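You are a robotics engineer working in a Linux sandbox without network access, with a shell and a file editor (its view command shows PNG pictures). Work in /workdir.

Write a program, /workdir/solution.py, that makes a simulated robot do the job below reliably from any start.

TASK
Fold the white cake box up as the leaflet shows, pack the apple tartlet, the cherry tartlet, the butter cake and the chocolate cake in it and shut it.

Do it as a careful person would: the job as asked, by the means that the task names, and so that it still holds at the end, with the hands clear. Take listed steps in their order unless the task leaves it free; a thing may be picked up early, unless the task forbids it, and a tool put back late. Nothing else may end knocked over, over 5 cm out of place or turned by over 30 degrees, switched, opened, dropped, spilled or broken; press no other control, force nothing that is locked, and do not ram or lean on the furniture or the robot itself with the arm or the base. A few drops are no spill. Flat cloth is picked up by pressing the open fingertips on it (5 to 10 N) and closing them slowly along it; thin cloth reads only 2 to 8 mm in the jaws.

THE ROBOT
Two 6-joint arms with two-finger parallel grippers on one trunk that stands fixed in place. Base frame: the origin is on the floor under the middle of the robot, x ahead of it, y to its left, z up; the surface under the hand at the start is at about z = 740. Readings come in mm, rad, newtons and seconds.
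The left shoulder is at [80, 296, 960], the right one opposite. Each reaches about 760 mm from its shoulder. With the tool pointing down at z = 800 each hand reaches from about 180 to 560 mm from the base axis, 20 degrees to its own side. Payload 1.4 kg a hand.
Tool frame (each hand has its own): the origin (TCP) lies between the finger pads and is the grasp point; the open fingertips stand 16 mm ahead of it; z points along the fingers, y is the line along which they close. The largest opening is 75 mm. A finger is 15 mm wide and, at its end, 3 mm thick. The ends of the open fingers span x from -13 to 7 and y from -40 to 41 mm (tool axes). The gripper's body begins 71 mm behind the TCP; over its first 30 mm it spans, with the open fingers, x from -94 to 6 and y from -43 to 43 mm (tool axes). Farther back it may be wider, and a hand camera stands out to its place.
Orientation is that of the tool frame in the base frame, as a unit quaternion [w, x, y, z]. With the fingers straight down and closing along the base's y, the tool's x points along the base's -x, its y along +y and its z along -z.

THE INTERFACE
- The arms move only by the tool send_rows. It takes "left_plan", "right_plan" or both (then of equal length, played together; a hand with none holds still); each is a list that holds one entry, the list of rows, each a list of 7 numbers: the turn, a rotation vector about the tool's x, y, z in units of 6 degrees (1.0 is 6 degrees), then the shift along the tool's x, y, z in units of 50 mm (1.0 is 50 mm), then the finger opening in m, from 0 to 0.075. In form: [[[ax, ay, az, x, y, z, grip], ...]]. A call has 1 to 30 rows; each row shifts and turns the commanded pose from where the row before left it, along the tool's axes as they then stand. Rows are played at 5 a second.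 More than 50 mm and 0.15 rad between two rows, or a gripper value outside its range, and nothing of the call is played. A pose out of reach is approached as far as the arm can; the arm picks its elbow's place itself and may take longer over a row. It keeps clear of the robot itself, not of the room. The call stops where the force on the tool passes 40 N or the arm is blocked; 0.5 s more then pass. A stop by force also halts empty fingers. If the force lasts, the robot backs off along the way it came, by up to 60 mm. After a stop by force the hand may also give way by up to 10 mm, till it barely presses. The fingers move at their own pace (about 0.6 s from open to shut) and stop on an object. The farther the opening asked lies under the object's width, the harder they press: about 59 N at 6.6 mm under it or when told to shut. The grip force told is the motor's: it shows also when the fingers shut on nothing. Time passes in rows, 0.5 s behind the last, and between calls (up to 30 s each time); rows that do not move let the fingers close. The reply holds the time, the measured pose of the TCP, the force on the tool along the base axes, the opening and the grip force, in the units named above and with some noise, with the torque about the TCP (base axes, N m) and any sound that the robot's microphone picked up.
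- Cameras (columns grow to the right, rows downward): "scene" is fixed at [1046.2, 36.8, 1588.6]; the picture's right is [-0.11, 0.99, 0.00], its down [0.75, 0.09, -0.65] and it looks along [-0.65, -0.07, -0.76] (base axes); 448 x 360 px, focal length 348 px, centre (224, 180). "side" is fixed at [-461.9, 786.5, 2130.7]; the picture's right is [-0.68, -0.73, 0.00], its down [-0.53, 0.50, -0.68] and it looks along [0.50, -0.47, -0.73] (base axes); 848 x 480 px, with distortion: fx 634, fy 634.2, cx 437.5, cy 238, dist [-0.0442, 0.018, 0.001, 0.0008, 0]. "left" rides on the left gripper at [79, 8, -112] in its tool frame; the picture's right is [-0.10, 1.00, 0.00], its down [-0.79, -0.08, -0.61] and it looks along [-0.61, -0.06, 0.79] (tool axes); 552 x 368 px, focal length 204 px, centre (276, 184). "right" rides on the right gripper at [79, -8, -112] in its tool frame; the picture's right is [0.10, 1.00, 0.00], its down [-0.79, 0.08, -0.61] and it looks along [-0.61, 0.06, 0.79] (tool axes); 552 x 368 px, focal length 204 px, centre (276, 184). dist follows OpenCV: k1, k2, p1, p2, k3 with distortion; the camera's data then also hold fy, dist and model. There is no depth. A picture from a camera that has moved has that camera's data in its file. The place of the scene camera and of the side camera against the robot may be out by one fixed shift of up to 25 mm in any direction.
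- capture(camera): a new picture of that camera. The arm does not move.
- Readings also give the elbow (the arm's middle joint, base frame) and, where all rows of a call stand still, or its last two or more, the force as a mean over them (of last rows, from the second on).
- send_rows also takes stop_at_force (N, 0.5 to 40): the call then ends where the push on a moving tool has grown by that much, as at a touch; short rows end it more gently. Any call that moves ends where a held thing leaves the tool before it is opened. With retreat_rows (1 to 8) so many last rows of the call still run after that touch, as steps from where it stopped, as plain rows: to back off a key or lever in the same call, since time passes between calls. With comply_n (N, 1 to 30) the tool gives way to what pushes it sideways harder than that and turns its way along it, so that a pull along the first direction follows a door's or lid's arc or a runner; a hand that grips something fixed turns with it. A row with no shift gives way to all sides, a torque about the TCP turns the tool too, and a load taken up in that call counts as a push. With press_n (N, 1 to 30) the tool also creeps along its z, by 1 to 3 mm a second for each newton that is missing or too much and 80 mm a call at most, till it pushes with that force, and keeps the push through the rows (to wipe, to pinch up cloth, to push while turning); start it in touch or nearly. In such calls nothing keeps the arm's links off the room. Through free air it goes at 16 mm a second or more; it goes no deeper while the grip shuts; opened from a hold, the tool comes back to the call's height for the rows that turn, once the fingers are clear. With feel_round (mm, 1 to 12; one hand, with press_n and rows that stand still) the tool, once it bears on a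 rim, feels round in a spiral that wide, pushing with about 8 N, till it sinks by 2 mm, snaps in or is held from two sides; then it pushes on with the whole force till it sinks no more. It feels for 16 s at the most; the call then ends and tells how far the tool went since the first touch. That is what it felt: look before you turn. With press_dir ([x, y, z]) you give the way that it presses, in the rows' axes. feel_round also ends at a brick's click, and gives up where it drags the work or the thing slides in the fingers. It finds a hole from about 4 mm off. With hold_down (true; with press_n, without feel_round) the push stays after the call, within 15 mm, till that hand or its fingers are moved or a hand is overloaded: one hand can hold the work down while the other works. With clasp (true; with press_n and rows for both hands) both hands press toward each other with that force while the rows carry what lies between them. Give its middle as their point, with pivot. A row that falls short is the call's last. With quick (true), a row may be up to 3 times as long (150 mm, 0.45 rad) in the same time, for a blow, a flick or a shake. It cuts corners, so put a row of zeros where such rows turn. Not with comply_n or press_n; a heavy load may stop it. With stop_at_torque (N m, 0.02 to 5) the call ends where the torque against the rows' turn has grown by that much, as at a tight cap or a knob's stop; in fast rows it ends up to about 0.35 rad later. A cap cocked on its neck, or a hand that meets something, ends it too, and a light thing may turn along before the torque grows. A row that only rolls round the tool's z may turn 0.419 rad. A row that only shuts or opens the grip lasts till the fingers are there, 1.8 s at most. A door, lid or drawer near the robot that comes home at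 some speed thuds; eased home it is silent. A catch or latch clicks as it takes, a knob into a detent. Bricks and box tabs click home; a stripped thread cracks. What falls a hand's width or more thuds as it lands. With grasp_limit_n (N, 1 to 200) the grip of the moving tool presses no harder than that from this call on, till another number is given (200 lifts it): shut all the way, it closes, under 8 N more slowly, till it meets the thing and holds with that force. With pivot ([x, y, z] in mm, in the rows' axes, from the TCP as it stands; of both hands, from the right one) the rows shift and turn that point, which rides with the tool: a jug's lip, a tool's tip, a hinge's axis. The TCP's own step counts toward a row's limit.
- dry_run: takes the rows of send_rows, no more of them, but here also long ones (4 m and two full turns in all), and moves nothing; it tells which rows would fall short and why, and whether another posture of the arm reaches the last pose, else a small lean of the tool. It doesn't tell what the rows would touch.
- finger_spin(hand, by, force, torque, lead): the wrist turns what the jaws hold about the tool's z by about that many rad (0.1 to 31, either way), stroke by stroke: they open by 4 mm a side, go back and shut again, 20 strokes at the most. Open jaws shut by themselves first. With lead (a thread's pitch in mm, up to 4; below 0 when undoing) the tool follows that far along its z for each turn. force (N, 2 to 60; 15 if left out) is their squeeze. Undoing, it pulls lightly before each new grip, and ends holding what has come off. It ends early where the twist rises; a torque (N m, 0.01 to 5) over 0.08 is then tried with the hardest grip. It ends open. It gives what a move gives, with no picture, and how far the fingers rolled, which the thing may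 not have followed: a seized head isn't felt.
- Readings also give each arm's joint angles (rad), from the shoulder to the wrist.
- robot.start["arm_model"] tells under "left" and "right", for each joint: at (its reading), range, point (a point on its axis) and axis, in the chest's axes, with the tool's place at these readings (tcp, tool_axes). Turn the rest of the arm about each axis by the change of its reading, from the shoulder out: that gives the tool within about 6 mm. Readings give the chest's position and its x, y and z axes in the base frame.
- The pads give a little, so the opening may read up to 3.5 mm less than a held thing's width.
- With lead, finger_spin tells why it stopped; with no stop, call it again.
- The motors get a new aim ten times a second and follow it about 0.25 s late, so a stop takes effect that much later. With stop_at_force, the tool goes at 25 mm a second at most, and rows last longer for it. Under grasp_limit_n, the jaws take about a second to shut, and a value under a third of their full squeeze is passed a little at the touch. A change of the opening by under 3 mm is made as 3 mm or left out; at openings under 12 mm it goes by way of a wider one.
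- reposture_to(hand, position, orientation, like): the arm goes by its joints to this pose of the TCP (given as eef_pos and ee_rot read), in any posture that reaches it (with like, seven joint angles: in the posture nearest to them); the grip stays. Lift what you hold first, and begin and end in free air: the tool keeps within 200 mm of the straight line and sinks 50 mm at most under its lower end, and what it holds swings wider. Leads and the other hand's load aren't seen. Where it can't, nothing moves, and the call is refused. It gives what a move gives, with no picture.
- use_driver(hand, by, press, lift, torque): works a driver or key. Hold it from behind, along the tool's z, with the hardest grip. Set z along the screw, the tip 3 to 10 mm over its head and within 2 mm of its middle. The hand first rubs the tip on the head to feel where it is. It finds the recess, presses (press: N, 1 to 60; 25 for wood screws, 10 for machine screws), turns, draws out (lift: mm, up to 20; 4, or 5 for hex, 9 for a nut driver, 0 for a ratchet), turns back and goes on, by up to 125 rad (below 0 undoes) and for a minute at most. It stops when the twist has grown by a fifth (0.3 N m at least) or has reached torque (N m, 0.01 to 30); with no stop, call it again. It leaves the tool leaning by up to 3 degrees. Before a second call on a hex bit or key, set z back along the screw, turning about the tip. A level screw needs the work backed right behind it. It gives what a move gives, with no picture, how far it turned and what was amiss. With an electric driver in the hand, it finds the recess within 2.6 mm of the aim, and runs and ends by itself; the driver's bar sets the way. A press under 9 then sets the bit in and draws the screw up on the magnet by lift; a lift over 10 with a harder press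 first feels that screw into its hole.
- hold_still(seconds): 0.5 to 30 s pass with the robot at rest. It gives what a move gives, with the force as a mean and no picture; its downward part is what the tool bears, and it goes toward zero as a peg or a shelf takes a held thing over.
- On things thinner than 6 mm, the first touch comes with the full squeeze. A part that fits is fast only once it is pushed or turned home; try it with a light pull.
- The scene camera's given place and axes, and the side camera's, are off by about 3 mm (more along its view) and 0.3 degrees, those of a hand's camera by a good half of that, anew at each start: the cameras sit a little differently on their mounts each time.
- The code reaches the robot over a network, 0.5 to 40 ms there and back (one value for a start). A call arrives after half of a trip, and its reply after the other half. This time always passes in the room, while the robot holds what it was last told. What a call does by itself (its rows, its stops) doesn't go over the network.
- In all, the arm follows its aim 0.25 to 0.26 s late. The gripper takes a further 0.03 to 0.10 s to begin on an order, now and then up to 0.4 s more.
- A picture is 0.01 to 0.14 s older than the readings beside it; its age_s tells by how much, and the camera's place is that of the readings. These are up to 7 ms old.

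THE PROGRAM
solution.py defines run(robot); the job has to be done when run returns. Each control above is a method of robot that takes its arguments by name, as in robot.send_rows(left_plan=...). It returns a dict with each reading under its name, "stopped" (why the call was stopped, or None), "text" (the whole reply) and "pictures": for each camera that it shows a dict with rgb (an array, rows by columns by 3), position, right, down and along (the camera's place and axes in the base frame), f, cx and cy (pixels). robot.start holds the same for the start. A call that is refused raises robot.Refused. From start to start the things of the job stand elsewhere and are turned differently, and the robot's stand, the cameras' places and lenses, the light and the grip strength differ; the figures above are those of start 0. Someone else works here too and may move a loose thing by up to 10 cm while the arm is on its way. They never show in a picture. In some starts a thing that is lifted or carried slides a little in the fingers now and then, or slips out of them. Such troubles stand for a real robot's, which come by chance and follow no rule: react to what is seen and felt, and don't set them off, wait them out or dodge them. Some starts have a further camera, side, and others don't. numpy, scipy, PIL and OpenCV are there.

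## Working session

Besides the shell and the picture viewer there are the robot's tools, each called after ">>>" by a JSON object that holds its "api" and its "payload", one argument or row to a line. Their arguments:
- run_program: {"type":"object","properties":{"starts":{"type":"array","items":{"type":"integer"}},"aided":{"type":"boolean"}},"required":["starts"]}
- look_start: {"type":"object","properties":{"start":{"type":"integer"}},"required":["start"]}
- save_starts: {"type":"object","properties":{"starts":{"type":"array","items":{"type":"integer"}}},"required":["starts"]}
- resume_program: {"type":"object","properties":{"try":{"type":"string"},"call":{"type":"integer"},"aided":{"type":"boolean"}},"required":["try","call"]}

Start 0 reads:
t: 0.0
left_eef_pos: [307.0, 247.9, 975.2]
left_ee_rot: [0.0, 0.001, 1.0, 0.0]
left_force: [0.1, -0.7, 0.7]
left_torque: [-0.03, -0.03, 0.01]
left_width: 74.9
left_grip_force: 0.1
left_joint angles: [0.178, 0.089, 0.0, 1.751, 1.302, 1.571, 0.176]
left_elbow: [103.0, 292.0, 1222.9]
right_eef_pos: [270.1, -23.2, 952.5]
right_ee_rot: [-0.003, -0.002, 1.0, -0.001]
right_force: [-0.1, 0.3, -0.5]
right_torque: [-0.01, -0.02, -0.02]
right_width: 74.9
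right_grip_force: 0.1
right_joint angles: [0.826, 0.41, 0.0, 1.438, 1.299, 1.566, 0.824]
right_elbow: [144.9, -207.9, 1202.0]
chest position: [0.1, 0.2, 960.0]
chest axes: [[1.0, 0.0, 0.0], [0.0, 1.0, 0.0], [0.0, 0.0, 1.0]]
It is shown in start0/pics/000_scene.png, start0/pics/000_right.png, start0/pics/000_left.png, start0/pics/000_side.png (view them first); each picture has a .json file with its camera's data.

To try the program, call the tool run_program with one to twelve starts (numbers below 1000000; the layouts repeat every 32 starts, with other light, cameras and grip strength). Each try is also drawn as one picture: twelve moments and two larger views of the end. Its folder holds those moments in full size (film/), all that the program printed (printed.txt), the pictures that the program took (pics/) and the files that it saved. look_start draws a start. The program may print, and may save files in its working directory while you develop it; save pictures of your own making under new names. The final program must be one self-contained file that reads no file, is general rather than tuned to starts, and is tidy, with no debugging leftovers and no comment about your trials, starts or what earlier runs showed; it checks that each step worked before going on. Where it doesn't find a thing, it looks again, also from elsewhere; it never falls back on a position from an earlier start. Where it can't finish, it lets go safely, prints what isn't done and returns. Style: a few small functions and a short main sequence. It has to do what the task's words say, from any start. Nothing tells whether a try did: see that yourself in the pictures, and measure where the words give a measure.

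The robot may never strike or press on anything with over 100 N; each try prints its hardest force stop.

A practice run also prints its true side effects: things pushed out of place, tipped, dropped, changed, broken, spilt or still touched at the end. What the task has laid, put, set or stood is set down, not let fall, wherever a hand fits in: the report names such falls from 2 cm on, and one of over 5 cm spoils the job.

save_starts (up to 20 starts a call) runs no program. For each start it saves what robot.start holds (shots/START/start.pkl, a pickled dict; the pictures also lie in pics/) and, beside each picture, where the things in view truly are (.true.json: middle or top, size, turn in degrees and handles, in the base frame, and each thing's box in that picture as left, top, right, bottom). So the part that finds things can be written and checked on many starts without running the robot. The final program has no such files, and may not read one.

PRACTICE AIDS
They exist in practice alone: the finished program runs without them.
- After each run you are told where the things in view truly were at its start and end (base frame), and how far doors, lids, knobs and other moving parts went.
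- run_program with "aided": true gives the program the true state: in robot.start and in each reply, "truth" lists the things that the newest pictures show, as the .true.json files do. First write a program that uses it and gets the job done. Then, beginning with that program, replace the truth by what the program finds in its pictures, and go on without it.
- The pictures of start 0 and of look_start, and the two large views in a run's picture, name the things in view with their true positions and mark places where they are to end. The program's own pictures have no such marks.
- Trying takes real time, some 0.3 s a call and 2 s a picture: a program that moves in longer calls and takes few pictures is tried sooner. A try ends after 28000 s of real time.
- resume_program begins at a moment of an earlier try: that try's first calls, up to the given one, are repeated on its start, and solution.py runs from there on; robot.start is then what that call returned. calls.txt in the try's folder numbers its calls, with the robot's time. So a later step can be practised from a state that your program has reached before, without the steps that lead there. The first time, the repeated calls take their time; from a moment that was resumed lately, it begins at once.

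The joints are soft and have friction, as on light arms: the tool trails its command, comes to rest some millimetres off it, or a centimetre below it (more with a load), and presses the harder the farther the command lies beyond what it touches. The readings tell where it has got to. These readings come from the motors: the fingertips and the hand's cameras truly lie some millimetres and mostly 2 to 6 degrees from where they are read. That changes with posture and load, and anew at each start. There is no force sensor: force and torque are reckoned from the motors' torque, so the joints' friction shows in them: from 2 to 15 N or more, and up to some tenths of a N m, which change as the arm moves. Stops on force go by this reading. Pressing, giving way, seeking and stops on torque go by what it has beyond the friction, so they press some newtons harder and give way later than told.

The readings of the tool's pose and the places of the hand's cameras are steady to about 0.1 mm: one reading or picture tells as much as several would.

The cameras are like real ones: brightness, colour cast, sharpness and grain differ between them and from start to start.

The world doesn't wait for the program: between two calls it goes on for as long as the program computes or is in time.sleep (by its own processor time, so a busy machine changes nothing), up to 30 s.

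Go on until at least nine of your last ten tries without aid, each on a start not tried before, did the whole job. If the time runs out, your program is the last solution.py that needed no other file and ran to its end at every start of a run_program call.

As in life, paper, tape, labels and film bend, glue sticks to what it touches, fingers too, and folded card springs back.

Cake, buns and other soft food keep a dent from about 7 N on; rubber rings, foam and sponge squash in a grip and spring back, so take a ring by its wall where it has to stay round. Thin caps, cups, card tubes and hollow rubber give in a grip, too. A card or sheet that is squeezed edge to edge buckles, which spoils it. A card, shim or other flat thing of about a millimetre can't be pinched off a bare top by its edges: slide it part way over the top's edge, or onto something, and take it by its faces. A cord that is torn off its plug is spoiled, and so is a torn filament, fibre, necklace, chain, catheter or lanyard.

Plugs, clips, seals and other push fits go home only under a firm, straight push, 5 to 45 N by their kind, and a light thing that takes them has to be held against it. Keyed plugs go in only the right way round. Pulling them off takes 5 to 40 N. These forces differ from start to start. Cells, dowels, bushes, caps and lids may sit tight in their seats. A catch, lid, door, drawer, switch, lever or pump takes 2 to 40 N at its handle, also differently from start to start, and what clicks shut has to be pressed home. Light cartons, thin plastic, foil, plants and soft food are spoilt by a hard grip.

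```bash
cd /workdir; ls -laR . | head -50; cat start0/pics/*.json; nproc; free -g; python3 -V; python3 -c "import cv2, scipy, numpy; print(cv2.__version__, scipy.__version__, numpy.__version__)"
```

```text
.:
total 16
drwxr-xr-x  4 agent agent 4096 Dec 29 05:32 .
drwxr-xr-x 22 root  root  4096 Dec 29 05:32 ..
drwxr-xr-x  2 agent agent 4096 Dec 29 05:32 pics
drwxr-xr-x  3 agent agent 4096 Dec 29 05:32 start0

./pics:
total 8
drwxr-xr-x 2 agent agent 4096 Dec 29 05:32 .
drwxr-xr-x 4 agent agent 4096 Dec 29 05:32 ..

./start0:
total 12
drwxr-xr-x 3 agent agent 4096 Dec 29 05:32 .
drwxr-xr-x 4 agent agent 4096 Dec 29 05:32 ..
drwxr-xr-x 2 agent agent 4096 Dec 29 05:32 pics

./start0/pics:
total 1728
drwxr-xr-x 2 agent agent   4096 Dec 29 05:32 .
drwxr-xr-x 3 agent agent   4096 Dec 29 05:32 ..
-rw-r--r-- 1 agent agent    195 Jan  1  1970 000_left.json
-rw-r--r-- 1 agent agent 349848 Jan  1  1970 000_left.png
-rw-r--r-- 1 agent agent    196 Jan  1  1970 000_right.json
-rw-r--r-- 1 agent agent 339490 Jan  1  1970 000_right.png
-rw-r--r-- 1 agent agent    195 Jan  1  1970 000_scene.json
-rw-r--r-- 1 agent agent 269716 Jan  1  1970 000_scene.png
-rw-r--r-- 1 agent agent    274 Jan  1  1970 000_side.json
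-rw-r--r-- 1 agent agent 781901 Jan  1  1970 000_side.png
{"position": [228.3, 255.4, 1087.8], "right": [0.0993, 0.995, -0.003], "down": [0.7871, -0.0768, 0.612], "along": [0.6088, -0.0631, -0.7909], "f": 204.2, "cx": 276.0, "cy": 184.0, "age_s": 0.088}{"position": [192.4, -30.2, 1066.0], "right": [-0.0991, 0.9951, -0.0032], "down": [0.7916, 0.0809, 0.6057], "along": [0.603, 0.0575, -0.7956], "f": 204.2, "cx": 276.0, "cy": 184.0, "age_s": 0.073}{"position": [1046.2, 36.8, 1588.6], "right": [-0.1125, 0.9937, 0.0], "down": [0.7532, 0.0852, -0.6522], "along": [-0.6481, -0.0733, -0.758], "f": 347.5, "cx": 224.0, "cy": 180.0, "age_s": 0.069}{"position": [-461.9, 786.5, 2130.7], "right": [-0.6809, -0.7324, 0.0], "down": [-0.5349, 0.4973, -0.6831], "along": [0.5003, -0.4651, -0.7303], "f": 634.0, "cx": 437.5, "cy": 238.0, "fy": 634.2, "dist": [-0.0442, 0.018, 0.001, 0.0008, 0], "model": "radial", "age_s": 0.094}2
               total        used        free      shared  buff/cache   available
Mem:               3           0           3           0           0           3
Swap:              0           0           0
Python 3.13.15
4.12.0 1.16.1 2.3.5
```

View /workdir/start0/pics/000_scene.png

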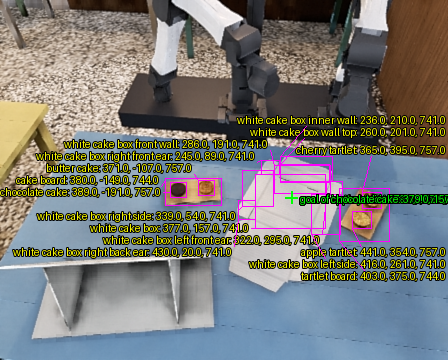

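View /workdir/start0/pics/000_right.png

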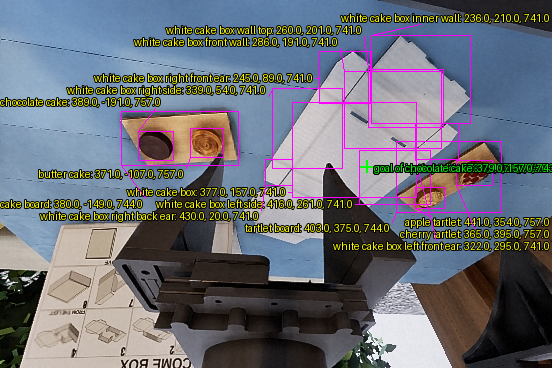

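View /workdir/start0/pics/000_left.png

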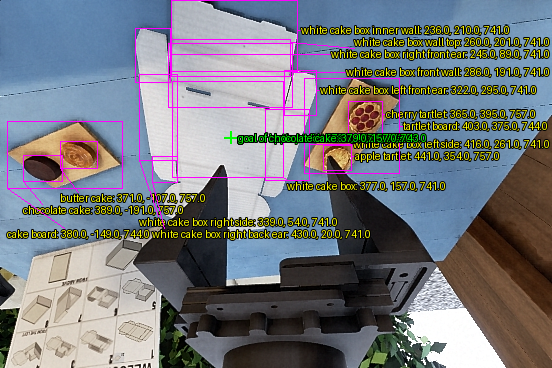

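View /workdir/start0/pics/000_side.png

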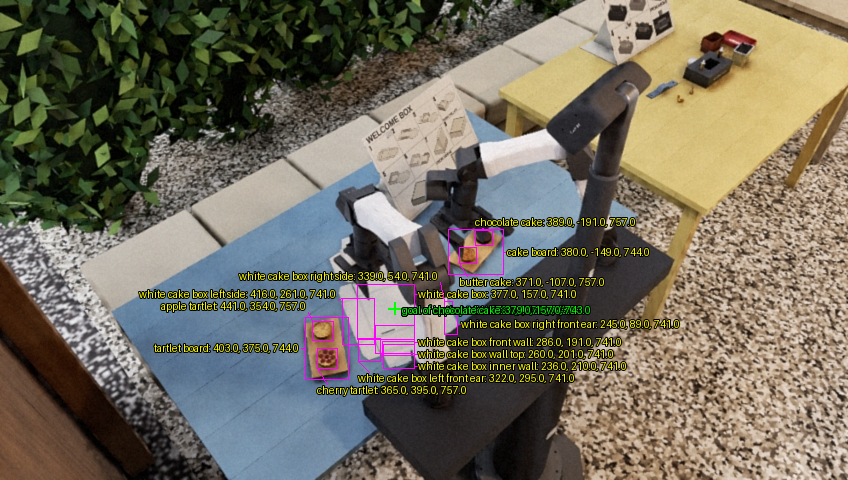

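>>> {"api": "save_starts", "payload": {
  "starts": [0,1,2,3,4,5,6,7,8,9,10,11,12,13,14,15]
}}

```text
shots/0: start.pkl, pics/000_scene.true.json, pics/000_right.true.json, pics/000_left.true.json, pics/000_side.true.json
shots/1: start.pkl, pics/000_scene.true.json, pics/000_right.true.json, pics/000_left.true.json, pics/000_side.true.json
shots/2: start.pkl, pics/000_scene.true.json, pics/000_right.true.json, pics/000_left.true.json, pics/000_side.true.json
shots/3: start.pkl, pics/000_scene.true.json, pics/000_right.true.json, pics/000_left.true.json, pics/000_side.true.json
shots/4: start.pkl, pics/000_scene.true.json, pics/000_right.true.json, pics/000_left.true.json, pics/000_side.true.json
shots/5: start.pkl, pics/000_scene.true.json, pics/000_right.true.json, pics/000_left.true.json, pics/000_side.true.json
shots/6: start.pkl, pics/000_scene.true.json, pics/000_right.true.json, pics/000_left.true.json, pics/000_side.true.json
shots/7: start.pkl, pics/000_scene.true.json, pics/000_right.true.json, pics/000_left.true.json, pics/000_side.true.json
shots/8: start.pkl, pics/000_scene.true.json, pics/000_right.true.json, pics/000_left.true.json, pics/000_side.true.json
shots/9: start.pkl, pics/000_scene.true.json, pics/000_right.true.json, pics/000_left.true.json, pics/000_side.true.json
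shots/10: start.pkl, pics/000_scene.true.json, pics/000_right.true.json, pics/000_left.true.json, pics/000_side.true.json
shots/11: start.pkl, pics/000_scene.true.json, pics/000_right.true.json, pics/000_left.true.json, pics/000_side.true.json
shots/12: start.pkl, pics/000_scene.true.json, pics/000_right.true.json, pics/000_left.true.json, pics/000_side.true.json
shots/13: start.pkl, pics/000_scene.true.json, pics/000_right.true.json, pics/000_left.true.json, pics/000_side.true.json
shots/14: start.pkl, pics/000_scene.true.json, pics/000_right.true.json, pics/000_left.true.json, pics/000_side.true.json
shots/15: start.pkl, pics/000_scene.true.json, pics/000_right.true.json, pics/000_left.true.json, pics/000_side.true.json
```

```bash
cd /workdir; ls shots/0 shots/0/pics; cat shots/0/pics/000_scene.true.json; echo; cat shots/0/pics/000_left.true.json; python3 -c "
import pickle
d=pickle.load(open('shots/0/start.pkl','rb'))
for k,v in d.items():
    if k=='pictures':
        for c,p in v.items(): print(c,{a:(b if a!='rgb' else b.shape) for a,b in p.items()})
    else: print(k,v)
"
```

```text
shots/0:
pics
start.pkl

shots/0/pics:
000_left.json
000_left.png
000_left.true.json
000_right.json
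000_right.png
000_right.true.json
000_scene.json
000_scene.png
000_scene.true.json
000_side.json
000_side.png
000_side.true.json
{"time_s": 0.0, "things": [{"name": "white cake box", "centre": [377.0, 157.0, 741.0], "size": [173.0, 148.0, 3.0], "yaw": -110.0, "tilt": 0, "foot_top_z": [740.0, 743.0], "box": [255, 174, 325, 228]}, {"name": "apple tartlet", "centre": [441.0, 354.0, 757.0], "size": [52.0, 52.0, 18.0], "yaw": 62.0, "tilt": 0, "foot_top_z": [748.0, 766.0], "box": [352, 211, 371, 228]}, {"name": "white cake box inside", "top": [379.0, 157.0, 743.0], "size": [146.0, 111.0], "yaw": -110.0}, {"name": "cherry tartlet", "centre": [365.0, 395.0, 757.0], "size": [52.0, 52.0, 18.0], "yaw": 102.0, "tilt": 0, "foot_top_z": [748.0, 766.0], "box": [362, 192, 381, 208]}, {"name": "butter cake", "centre": [371.0, -107.0, 757.0], "size": [50.0, 50.0, 19.0], "yaw": -88.0, "tilt": 0, "foot_top_z": [748.0, 767.0], "box": [198, 180, 214, 195]}, {"name": "chocolate cake", "centre": [389.0, -191.0, 757.0], "size": [50.0, 50.0, 19.0], "yaw": -48.0, "tilt": 0, "foot_top_z": [748.0, 767.0], "box": [170, 182, 186, 197]}, {"name": "white cake box right side", "centre": [339.0, 54.0, 741.0], "moves": "turns", "axis": [-0.94, 0.35, 0.0], "pivot": [347.0, 76.0, 741.0], "now": 0.0, "shut_open": [90.0, 0.0], "box": [242, 170, 273, 206]}, {"name": "white cake box right front ear", "centre": [245.0, 89.0, 741.0], "handles": [[225.0, 101.0, 741.0]], "moves": "turns", "axis": [0.35, 0.94, 0.0], "pivot": [272.0, 78.0, 741.0], "now": -0.0, "shut_open": [90.0, 0.0], "box": [261, 160, 279, 174]}, {"name": "white cake box left front ear", "centre": [322.0, 295.0, 741.0], "handles": [[297.0, 294.0, 741.0]], "moves": "turns", "axis": [0.35, 0.94, 0.0], "pivot": [350.0, 286.0, 741.0], "now": -0.0, "shut_open":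 [90.0, 0.0], "box": [326, 181, 342, 198]}, {"name": "white cake box front wall", "centre": [286.0, 191.0, 741.0], "moves": "turns", "axis": [0.35, 0.94, 0.0], "pivot": [308.0, 183.0, 741.0], "now": -0.0, "shut_open": [90.0, 0.0], "box": [274, 165, 330, 193]}, {"name": "white cake box wall top", "centre": [260.0, 201.0, 741.0], "moves": "turns", "axis": [0.35, 0.94, 0.0], "pivot": [264.0, 200.0, 741.0], "now": -0.0, "shut_open": [90.0, 0.0], "box": [280, 164, 329, 182]}, {"name": "white cake box inner wall", "centre": [236.0, 210.0, 741.0], "handles": [[221.0, 215.0, 741.0]], "moves": "turns", "axis": [0.35, 0.94, 0.0], "pivot": [257.0, 202.0, 741.0], "now": 0.0, "shut_open": [90.0, 0.0], "box": [280, 156, 332, 181]}, {"name": "white cake box left side", "centre": [416.0, 261.0, 741.0], "moves": "turns", "axis": [0.94, -0.35, 0.0], "pivot": [407.0, 238.0, 741.0], "now": 0.0, "shut_open": [90.0, 0.0], "box": [311, 194, 340, 234]}, {"name": "white cake box right back ear", "centre": [430.0, 20.0, 741.0], "handles": [[450.0, 17.0, 741.0]], "moves": "turns", "axis": [-0.35, -0.94, 0.0], "pivot": [405.0, 29.0, 741.0], "now": 0.0, "shut_open": [90.0, 0.0], "box": [238, 200, 255, 219]}, {"name": "cake board", "centre": [380.0, -149.0, 744.0], "size": [90.0, 170.0, 8.0], "yaw": -168.0, "tilt": 0, "foot_top_z": [740.0, 748.0], "box": [165, 178, 221, 205]}, {"name": "tartlet board", "centre": [403.0, 375.0, 744.0], "size": [90.0, 170.0, 8.0], "yaw": 62.0, "tilt": 0, "foot_top_z": [740.0, 748.0], "box": [339, 188, 389, 241]}]}
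{"time_s": 0.0, "things": [{"name": "white cake box", "centre": [377.0, 157.0, 741.0], "size": [173.0, 148.0, 3.0], "yaw": -110.0, "tilt": 0, "foot_top_z": [740.0, 743.0], "box": [172, 81, 283, 177]}, {"name": "apple tartlet", "centre": [441.0, 354.0, 757.0], "size": [52.0, 52.0, 18.0], "yaw": 62.0, "tilt": 0, "foot_top_z": [748.0, 766.0], "box": [323, 145, 351, 170]}, {"name": "white cake box inside", "top": [379.0, 157.0, 743.0], "size": [146.0, 111.0], "yaw": -110.0}, {"name": "cherry tartlet", "centre": [365.0, 395.0, 757.0], "size": [52.0, 52.0, 18.0], "yaw": 102.0, "tilt": 0, "foot_top_z": [748.0, 766.0], "box": [348, 101, 382, 133]}, {"name": "butter cake", "centre": [371.0, -107.0, 757.0], "size": [50.0, 50.0, 19.0], "yaw": -88.0, "tilt": 0, "foot_top_z": [748.0, 767.0], "box": [60, 141, 97, 168]}, {"name": "chocolate cake", "centre": [389.0, -191.0, 757.0], "size": [50.0, 50.0, 19.0], "yaw": -48.0, "tilt": 0, "foot_top_z": [748.0, 767.0], "box": [23, 155, 62, 181]}, {"name": "white cake box right side", "centre": [339.0, 54.0, 741.0], "moves": "turns", "axis": [-0.94, 0.35, 0.0], "pivot": [347.0, 76.0, 741.0], "now": 0.0, "shut_open": [90.0, 0.0], "box": [139, 74, 177, 160]}, {"name": "white cake box right front ear", "centre": [245.0, 89.0, 741.0], "handles": [[225.0, 101.0, 741.0]], "moves": "turns", "axis": [0.35, 0.94, 0.0], "pivot": [272.0, 78.0, 741.0], "now": -0.0, "shut_open": [90.0, 0.0], "box": [135, 28, 170, 82]}, {"name": "white cake box left front ear", "centre": [322.0, 295.0, 741.0], "handles": [[297.0, 294.0, 741.0]], "moves": "turns", "axis": [0.35, 0.94, 0.0], "pivot": [350.0, 286.0, 741.0], "now": -0.0, "shut_open": [90.0, 0.0], "box": [284, 70, 316, 115]}, {"name": "white cake box front wall", "centre": [286.0, 191.0, 741.0], "moves": "turns",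 "axis": [0.35, 0.94, 0.0], "pivot": [308.0, 183.0, 741.0], "now": -0.0, "shut_open": [90.0, 0.0], "box": [168, 43, 292, 107]}, {"name": "white cake box wall top", "centre": [260.0, 201.0, 741.0], "moves": "turns", "axis": [0.35, 0.94, 0.0], "pivot": [264.0, 200.0, 741.0], "now": -0.0, "shut_open": [90.0, 0.0], "box": [171, 39, 290, 76]}, {"name": "white cake box inner wall", "centre": [236.0, 210.0, 741.0], "handles": [[221.0, 215.0, 741.0]], "moves": "turns", "axis": [0.35, 0.94, 0.0], "pivot": [257.0, 202.0, 741.0], "now": 0.0, "shut_open": [90.0, 0.0], "box": [171, 0, 297, 71]}, {"name": "white cake box left side", "centre": [416.0, 261.0, 741.0], "moves": "turns", "axis": [0.94, -0.35, 0.0], "pivot": [407.0, 238.0, 741.0], "now": 0.0, "shut_open": [90.0, 0.0], "box": [265, 109, 309, 180]}, {"name": "white cake box right back ear", "centre": [430.0, 20.0, 741.0], "handles": [[450.0, 17.0, 741.0]], "moves": "turns", "axis": [-0.35, -0.94, 0.0], "pivot": [405.0, 29.0, 741.0], "now": 0.0, "shut_open": [90.0, 0.0], "box": [152, 156, 177, 182]}, {"name": "cake board", "centre": [380.0, -149.0, 744.0], "size": [90.0, 170.0, 8.0], "yaw": -168.0, "tilt": 0, "foot_top_z": [740.0, 748.0], "box": [7, 121, 122, 188]}, {"name": "tartlet board", "centre": [403.0, 375.0, 744.0], "size": [90.0, 170.0, 8.0], "yaw": 62.0, "tilt": 0, "foot_top_z": [740.0, 748.0], "box": [304, 78, 399, 173]}]}stopped None
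text t: 0.0
left_eef_pos: [307.0, 247.9, 975.2]
left_ee_rot: [0.0, 0.001, 1.0, 0.0]
left_force: [0.1, -0.7, 0.7]
left_torque: [-0.03, -0.03, 0.01]
left_width: 74.9
left_grip_force: 0.1
left_joint angles: [0.178, 0.089, 0.0, 1.751, 1.302, 1.571, 0.176]
left_elbow: [103.0, 292.0, 1222.9]
right_eef_pos: [270.1, -23.2, 952.5]
right_ee_rot: [-0.003, -0.002, 1.0, -0.001]
right_force: [-0.1, 0.3, -0.5]
right_torque: [-0.01, -0.02, -0.02]
right_width: 74.9
right_grip_force: 0.1
right_joint angles: [0.826, 0.41, 0.0, 1.438, 1.299, 1.566, 0.824]
right_elbow: [144.9, -207.9, 1202.0]
chest position: [0.1, 0.2, 960.0]
chest axes: [[1.0, 0.0, 0.0], [0.0, 1.0, 0.0], [0.0, 0.0, 1.0]]
t 0.0
left_eef_pos [307.0, 247.9, 975.2]
left_ee_rot [0.0, 0.001, 1.0, 0.0]
left_force [0.1, -0.7, 0.7]
left_torque [-0.03, -0.03, 0.01]
left_width 74.9
left_grip_force 0.1
left_joint angles [0.178, 0.089, 0.0, 1.751, 1.302, 1.571, 0.176]
left_elbow [103.0, 292.0, 1222.9]
right_eef_pos [270.1, -23.2, 952.5]
right_ee_rot [-0.003, -0.002, 1.0, -0.001]
right_force [-0.1, 0.3, -0.5]
right_torque [-0.01, -0.02, -0.02]
right_width 74.9
right_grip_force 0.1
right_joint angles [0.826, 0.41, 0.0, 1.438, 1.299, 1.566, 0.824]
right_elbow [144.9, -207.9, 1202.0]
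chest position [0.1, 0.2, 960.0]
chest axes [[1.0, 0.0, 0.0], [0.0, 1.0, 0.0], [0.0, 0.0, 1.0]]
scene {'position': array([1046.2,   36.8, 1588.6]), 'right': array([-0.1125,  0.9937,  0.    ]), 'down': array([ 0.7532,  0.0852, -0.6522]), 'along': array([-0.6481, -0.0733, -0.758 ]), 'f': 347.5, 'cx': 224.0, 'cy': 180.0, 'age_s': 0.069, 'rgb': (360, 448, 3)}
right {'position': array([ 192.4,  -30.2, 1066. ]), 'right': array([-0.0991,  0.9951, -0.0032]), 'down': array([0.7916, 0.0809, 0.6057]), 'along': array([ 0.603 ,  0.0575, -0.7956]), 'f': 204.2, 'cx': 276.0, 'cy': 184.0, 'age_s': 0.073, 'rgb': (368, 552, 3)}
left {'position': array([ 228.3,  255.4, 1087.8]), 'right': array([ 0.0993,  0.995 , -0.003 ]), 'down': array([ 0.7871, -0.0768,  0.612 ]), 'along': array([ 0.6088, -0.0631, -0.7909]), 'f': 204.2, 'cx': 276.0, 'cy': 184.0, 'age_s': 0.088, 'rgb': (368, 552, 3)}
side {'position': array([-461.9,  786.5, 2130.7]), 'right': array([-0.6809, -0.7324,  0.    ]), 'down': array([-0.5349,  0.4973, -0.6831]), 'along': array([ 0.5003, -0.4651, -0.7303]), 'f': 634.0, 'cx': 437.5, 'cy': 238.0, 'fy': 634.2, 'dist': array([-0.0442,  0.018 ,  0.001 ,  0.0008,  0.    ]), 'model': 'radial', 'age_s': 0.094, 'rgb': (480, 848, 3)}
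arm_model {'left': {'at': [0.17733, 0.08919, 0.0, 1.75039, 1.30202, 1.57027, 0.17645], 'range': [[-2.58309, 3.01942], [-1.53589, 2.05949], [0.0, 0.0], [0.03491, 3.05433], [-1.53589, 1.53589], [0.03491, 3.10669], [-2.05949, 2.05949]], 'point': [[60.0, 300.0, -40.9], [79.7, 296.4, 0.0], [79.7, 296.4, 0.0], [102.8, 292.3, 263.0], [351.0, 247.8, 255.7], [389.9, 240.9, 181.7], [351.0, 247.8, 146.4]], 'axis': [[0.0, 0.0, -1.0], [0.1765, 0.9843, 0.0], [0.0, 0.0, 0.0], [0.1765, 0.9843, 0.0], [0.1765, 0.9843, 0.0], [0.9843, -0.1765, 0.0001], [0.0, 0.0006, 1.0]], 'slides': [False, False, False, False, False, False, False], 'tcp': [307.0, 247.8, 15.4], 'tool_axes': [[-1.0, 0.0009, 0.0], [0.0009, 1.0, -0.0006], [0.0, -0.0006, -1.0]]}, 'right': {'at': [0.82624, 0.40998, 0.0, 1.43867, 1.2987, 1.56643, 0.82345], 'range': [[-2.58309, 3.01942], [-1.53589, 2.05949], [0.0, 0.0], [0.03491, 3.05433], [-1.53589, 1.53589], [0.03491, 3.10669], [-2.05949, 2.05949]], 'point': [[60.0, -300.0, -40.9], [73.5, -285.3, 0.0], [73.5, -285.3, 0.0], [144.8, -207.9, 242.1], [315.6, -22.5, 232.6], [342.1, 6.2, 158.4], [315.1, -22.9, 123.3]], 'axis': [[0.0, 0.0, 1.0], [-0.7354, 0.6776, 0.0], [0.0, 0.0, 0.0], [-0.7354, 0.6776, 0.0], [-0.7354, 0.6776, 0.0], [-0.6776, -0.7354, 0.0059], [-0.0072, -0.0014, -1.0]], 'slides': [False, False, False, False, False, False, False], 'tcp': [270.2, -23.2, -7.4], 'tool_axes': [[-1.0, -0.0028, 0.0072], [-0.0028, 1.0, -0.0013], [-0.0072, -0.0014, -1.0]]}}
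```

>>> {"api": "save_starts", "payload": {
  "starts": [16,17,18,19,20,21,22,23,24,25,26,27,28,29,30,31]
}}

```text
shots/16: start.pkl, pics/000_scene.true.json, pics/000_right.true.json, pics/000_left.true.json, pics/000_side.true.json
shots/17: start.pkl, pics/000_scene.true.json, pics/000_right.true.json, pics/000_left.true.json, pics/000_side.true.json
shots/18: start.pkl, pics/000_scene.true.json, pics/000_right.true.json, pics/000_left.true.json, pics/000_side.true.json
shots/19: start.pkl, pics/000_scene.true.json, pics/000_right.true.json, pics/000_left.true.json, pics/000_side.true.json
shots/20: start.pkl, pics/000_scene.true.json, pics/000_right.true.json, pics/000_left.true.json, pics/000_side.true.json
shots/21: start.pkl, pics/000_scene.true.json, pics/000_right.true.json, pics/000_left.true.json, pics/000_side.true.json
shots/22: start.pkl, pics/000_scene.true.json, pics/000_right.true.json, pics/000_left.true.json, pics/000_side.true.json
shots/23: start.pkl, pics/000_scene.true.json, pics/000_right.true.json, pics/000_left.true.json, pics/000_side.true.json
shots/24: start.pkl, pics/000_scene.true.json, pics/000_right.true.json, pics/000_left.true.json, pics/000_side.true.json
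shots/25: start.pkl, pics/000_scene.true.json, pics/000_right.true.json, pics/000_left.true.json, pics/000_side.true.json
shots/26: start.pkl, pics/000_scene.true.json, pics/000_right.true.json, pics/000_left.true.json, pics/000_side.true.json
shots/27: start.pkl, pics/000_scene.true.json, pics/000_right.true.json, pics/000_left.true.json, pics/000_side.true.json
shots/28: start.pkl, pics/000_scene.true.json, pics/000_right.true.json, pics/000_left.true.json, pics/000_side.true.json
shots/29: start.pkl, pics/000_scene.true.json, pics/000_right.true.json, pics/000_left.true.json, pics/000_side.true.json
shots/30: start.pkl, pics/000_scene.true.json, pics/000_right.true.json, pics/000_left.true.json, pics/000_side.true.json
shots/31: start.pkl, pics/000_scene.true.json, pics/000_right.true.json, pics/000_left.true.json, pics/000_side.true.json
```

```bash
cd /workdir; mkdir -p tools view; cat > tools/summ.py <<'E'
import json,glob,pickle,numpy as np
for s in range(32):
    th={}
    for f in glob.glob(f'shots/{s}/pics/*.true.json'):
        for t in json.load(open(f))['things']: th[t['name']]=t
    d=pickle.load(open(f'shots/{s}/start.pkl','rb'))
    b=th['white cake box']
    i=th.get('white cake box inside',{})
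    print(s,list(d['pictures']),'box',b['centre'],b['size'],b['yaw'],'in',i.get('size'), 'cb',th['cake board']['centre'],th['cake board']['yaw'],'tb',th['tartlet board']['centre'],th['tartlet board']['yaw'], [th[n]['size'] for n in ['apple tartlet','butter cake']], d['chest position'], d['left_eef_pos'],d['right_eef_pos'])
    print('    ',[n for n in th if n not in ('white cake box',)] if s<1 else len(th))
E
python3 tools/summ.py
python3 -c "
from PIL import Image
ims=[Image.open(f'shots/{s}/pics/000_scene.png') for s in range(16)]
W=Image.new('RGB',(448*4,360*4))
for i,m in enumerate(ims): W.paste(m,((i%4)*448,(i//4)*360))
W.save('view/scenes.png')
Image.open('shots/0/pics/000_side.png').crop((340,60,520,230)).resize((1080,1020),Image.LANCZOS).save('view/leaf.png')
Image.open('shots/0/pics/000_left.png').resize((1656,1104),Image.LANCZOS).save('view/left0.png')
"
```

```text
0 ['scene', 'right', 'left', 'side'] box [377.0, 157.0, 741.0] [173.0, 148.0, 3.0] -110.0 in [146.0, 111.0] cb [380.0, -149.0, 744.0] -168.0 tb [403.0, 375.0, 744.0] 62.0 [[52.0, 52.0, 18.0], [50.0, 50.0, 19.0]] [0.1, 0.2, 960.0] [307.0, 247.9, 975.2] [270.1, -23.2, 952.5]
     ['apple tartlet', 'white cake box inside', 'cherry tartlet', 'butter cake', 'chocolate cake', 'white cake box right side', 'white cake box right front ear', 'white cake box left front ear', 'white cake box front wall', 'white cake box wall top', 'white cake box inner wall', 'white cake box left side', 'white cake box right back ear', 'cake board', 'tartlet board']Traceback (most recent call last):
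  File "/workdir/tools/summ.py", line 9, in <module>
    print(s,list(d['pictures']),'box',b['centre'],b['size'],b['yaw'],'in',i.get('size'), 'cb',th['cake board']['centre'],th['cake board']['yaw'],'tb',th['tartlet board']['centre'],th['tartlet board']['yaw'], [th[n]['size'] for n in ['apple tartlet','butter cake']], d['chest position'], d['left_eef_pos'],d['right_eef_pos'])
                                                                                              ~~^^^^^^^^^^^^^^
KeyError: 'cake board'
```

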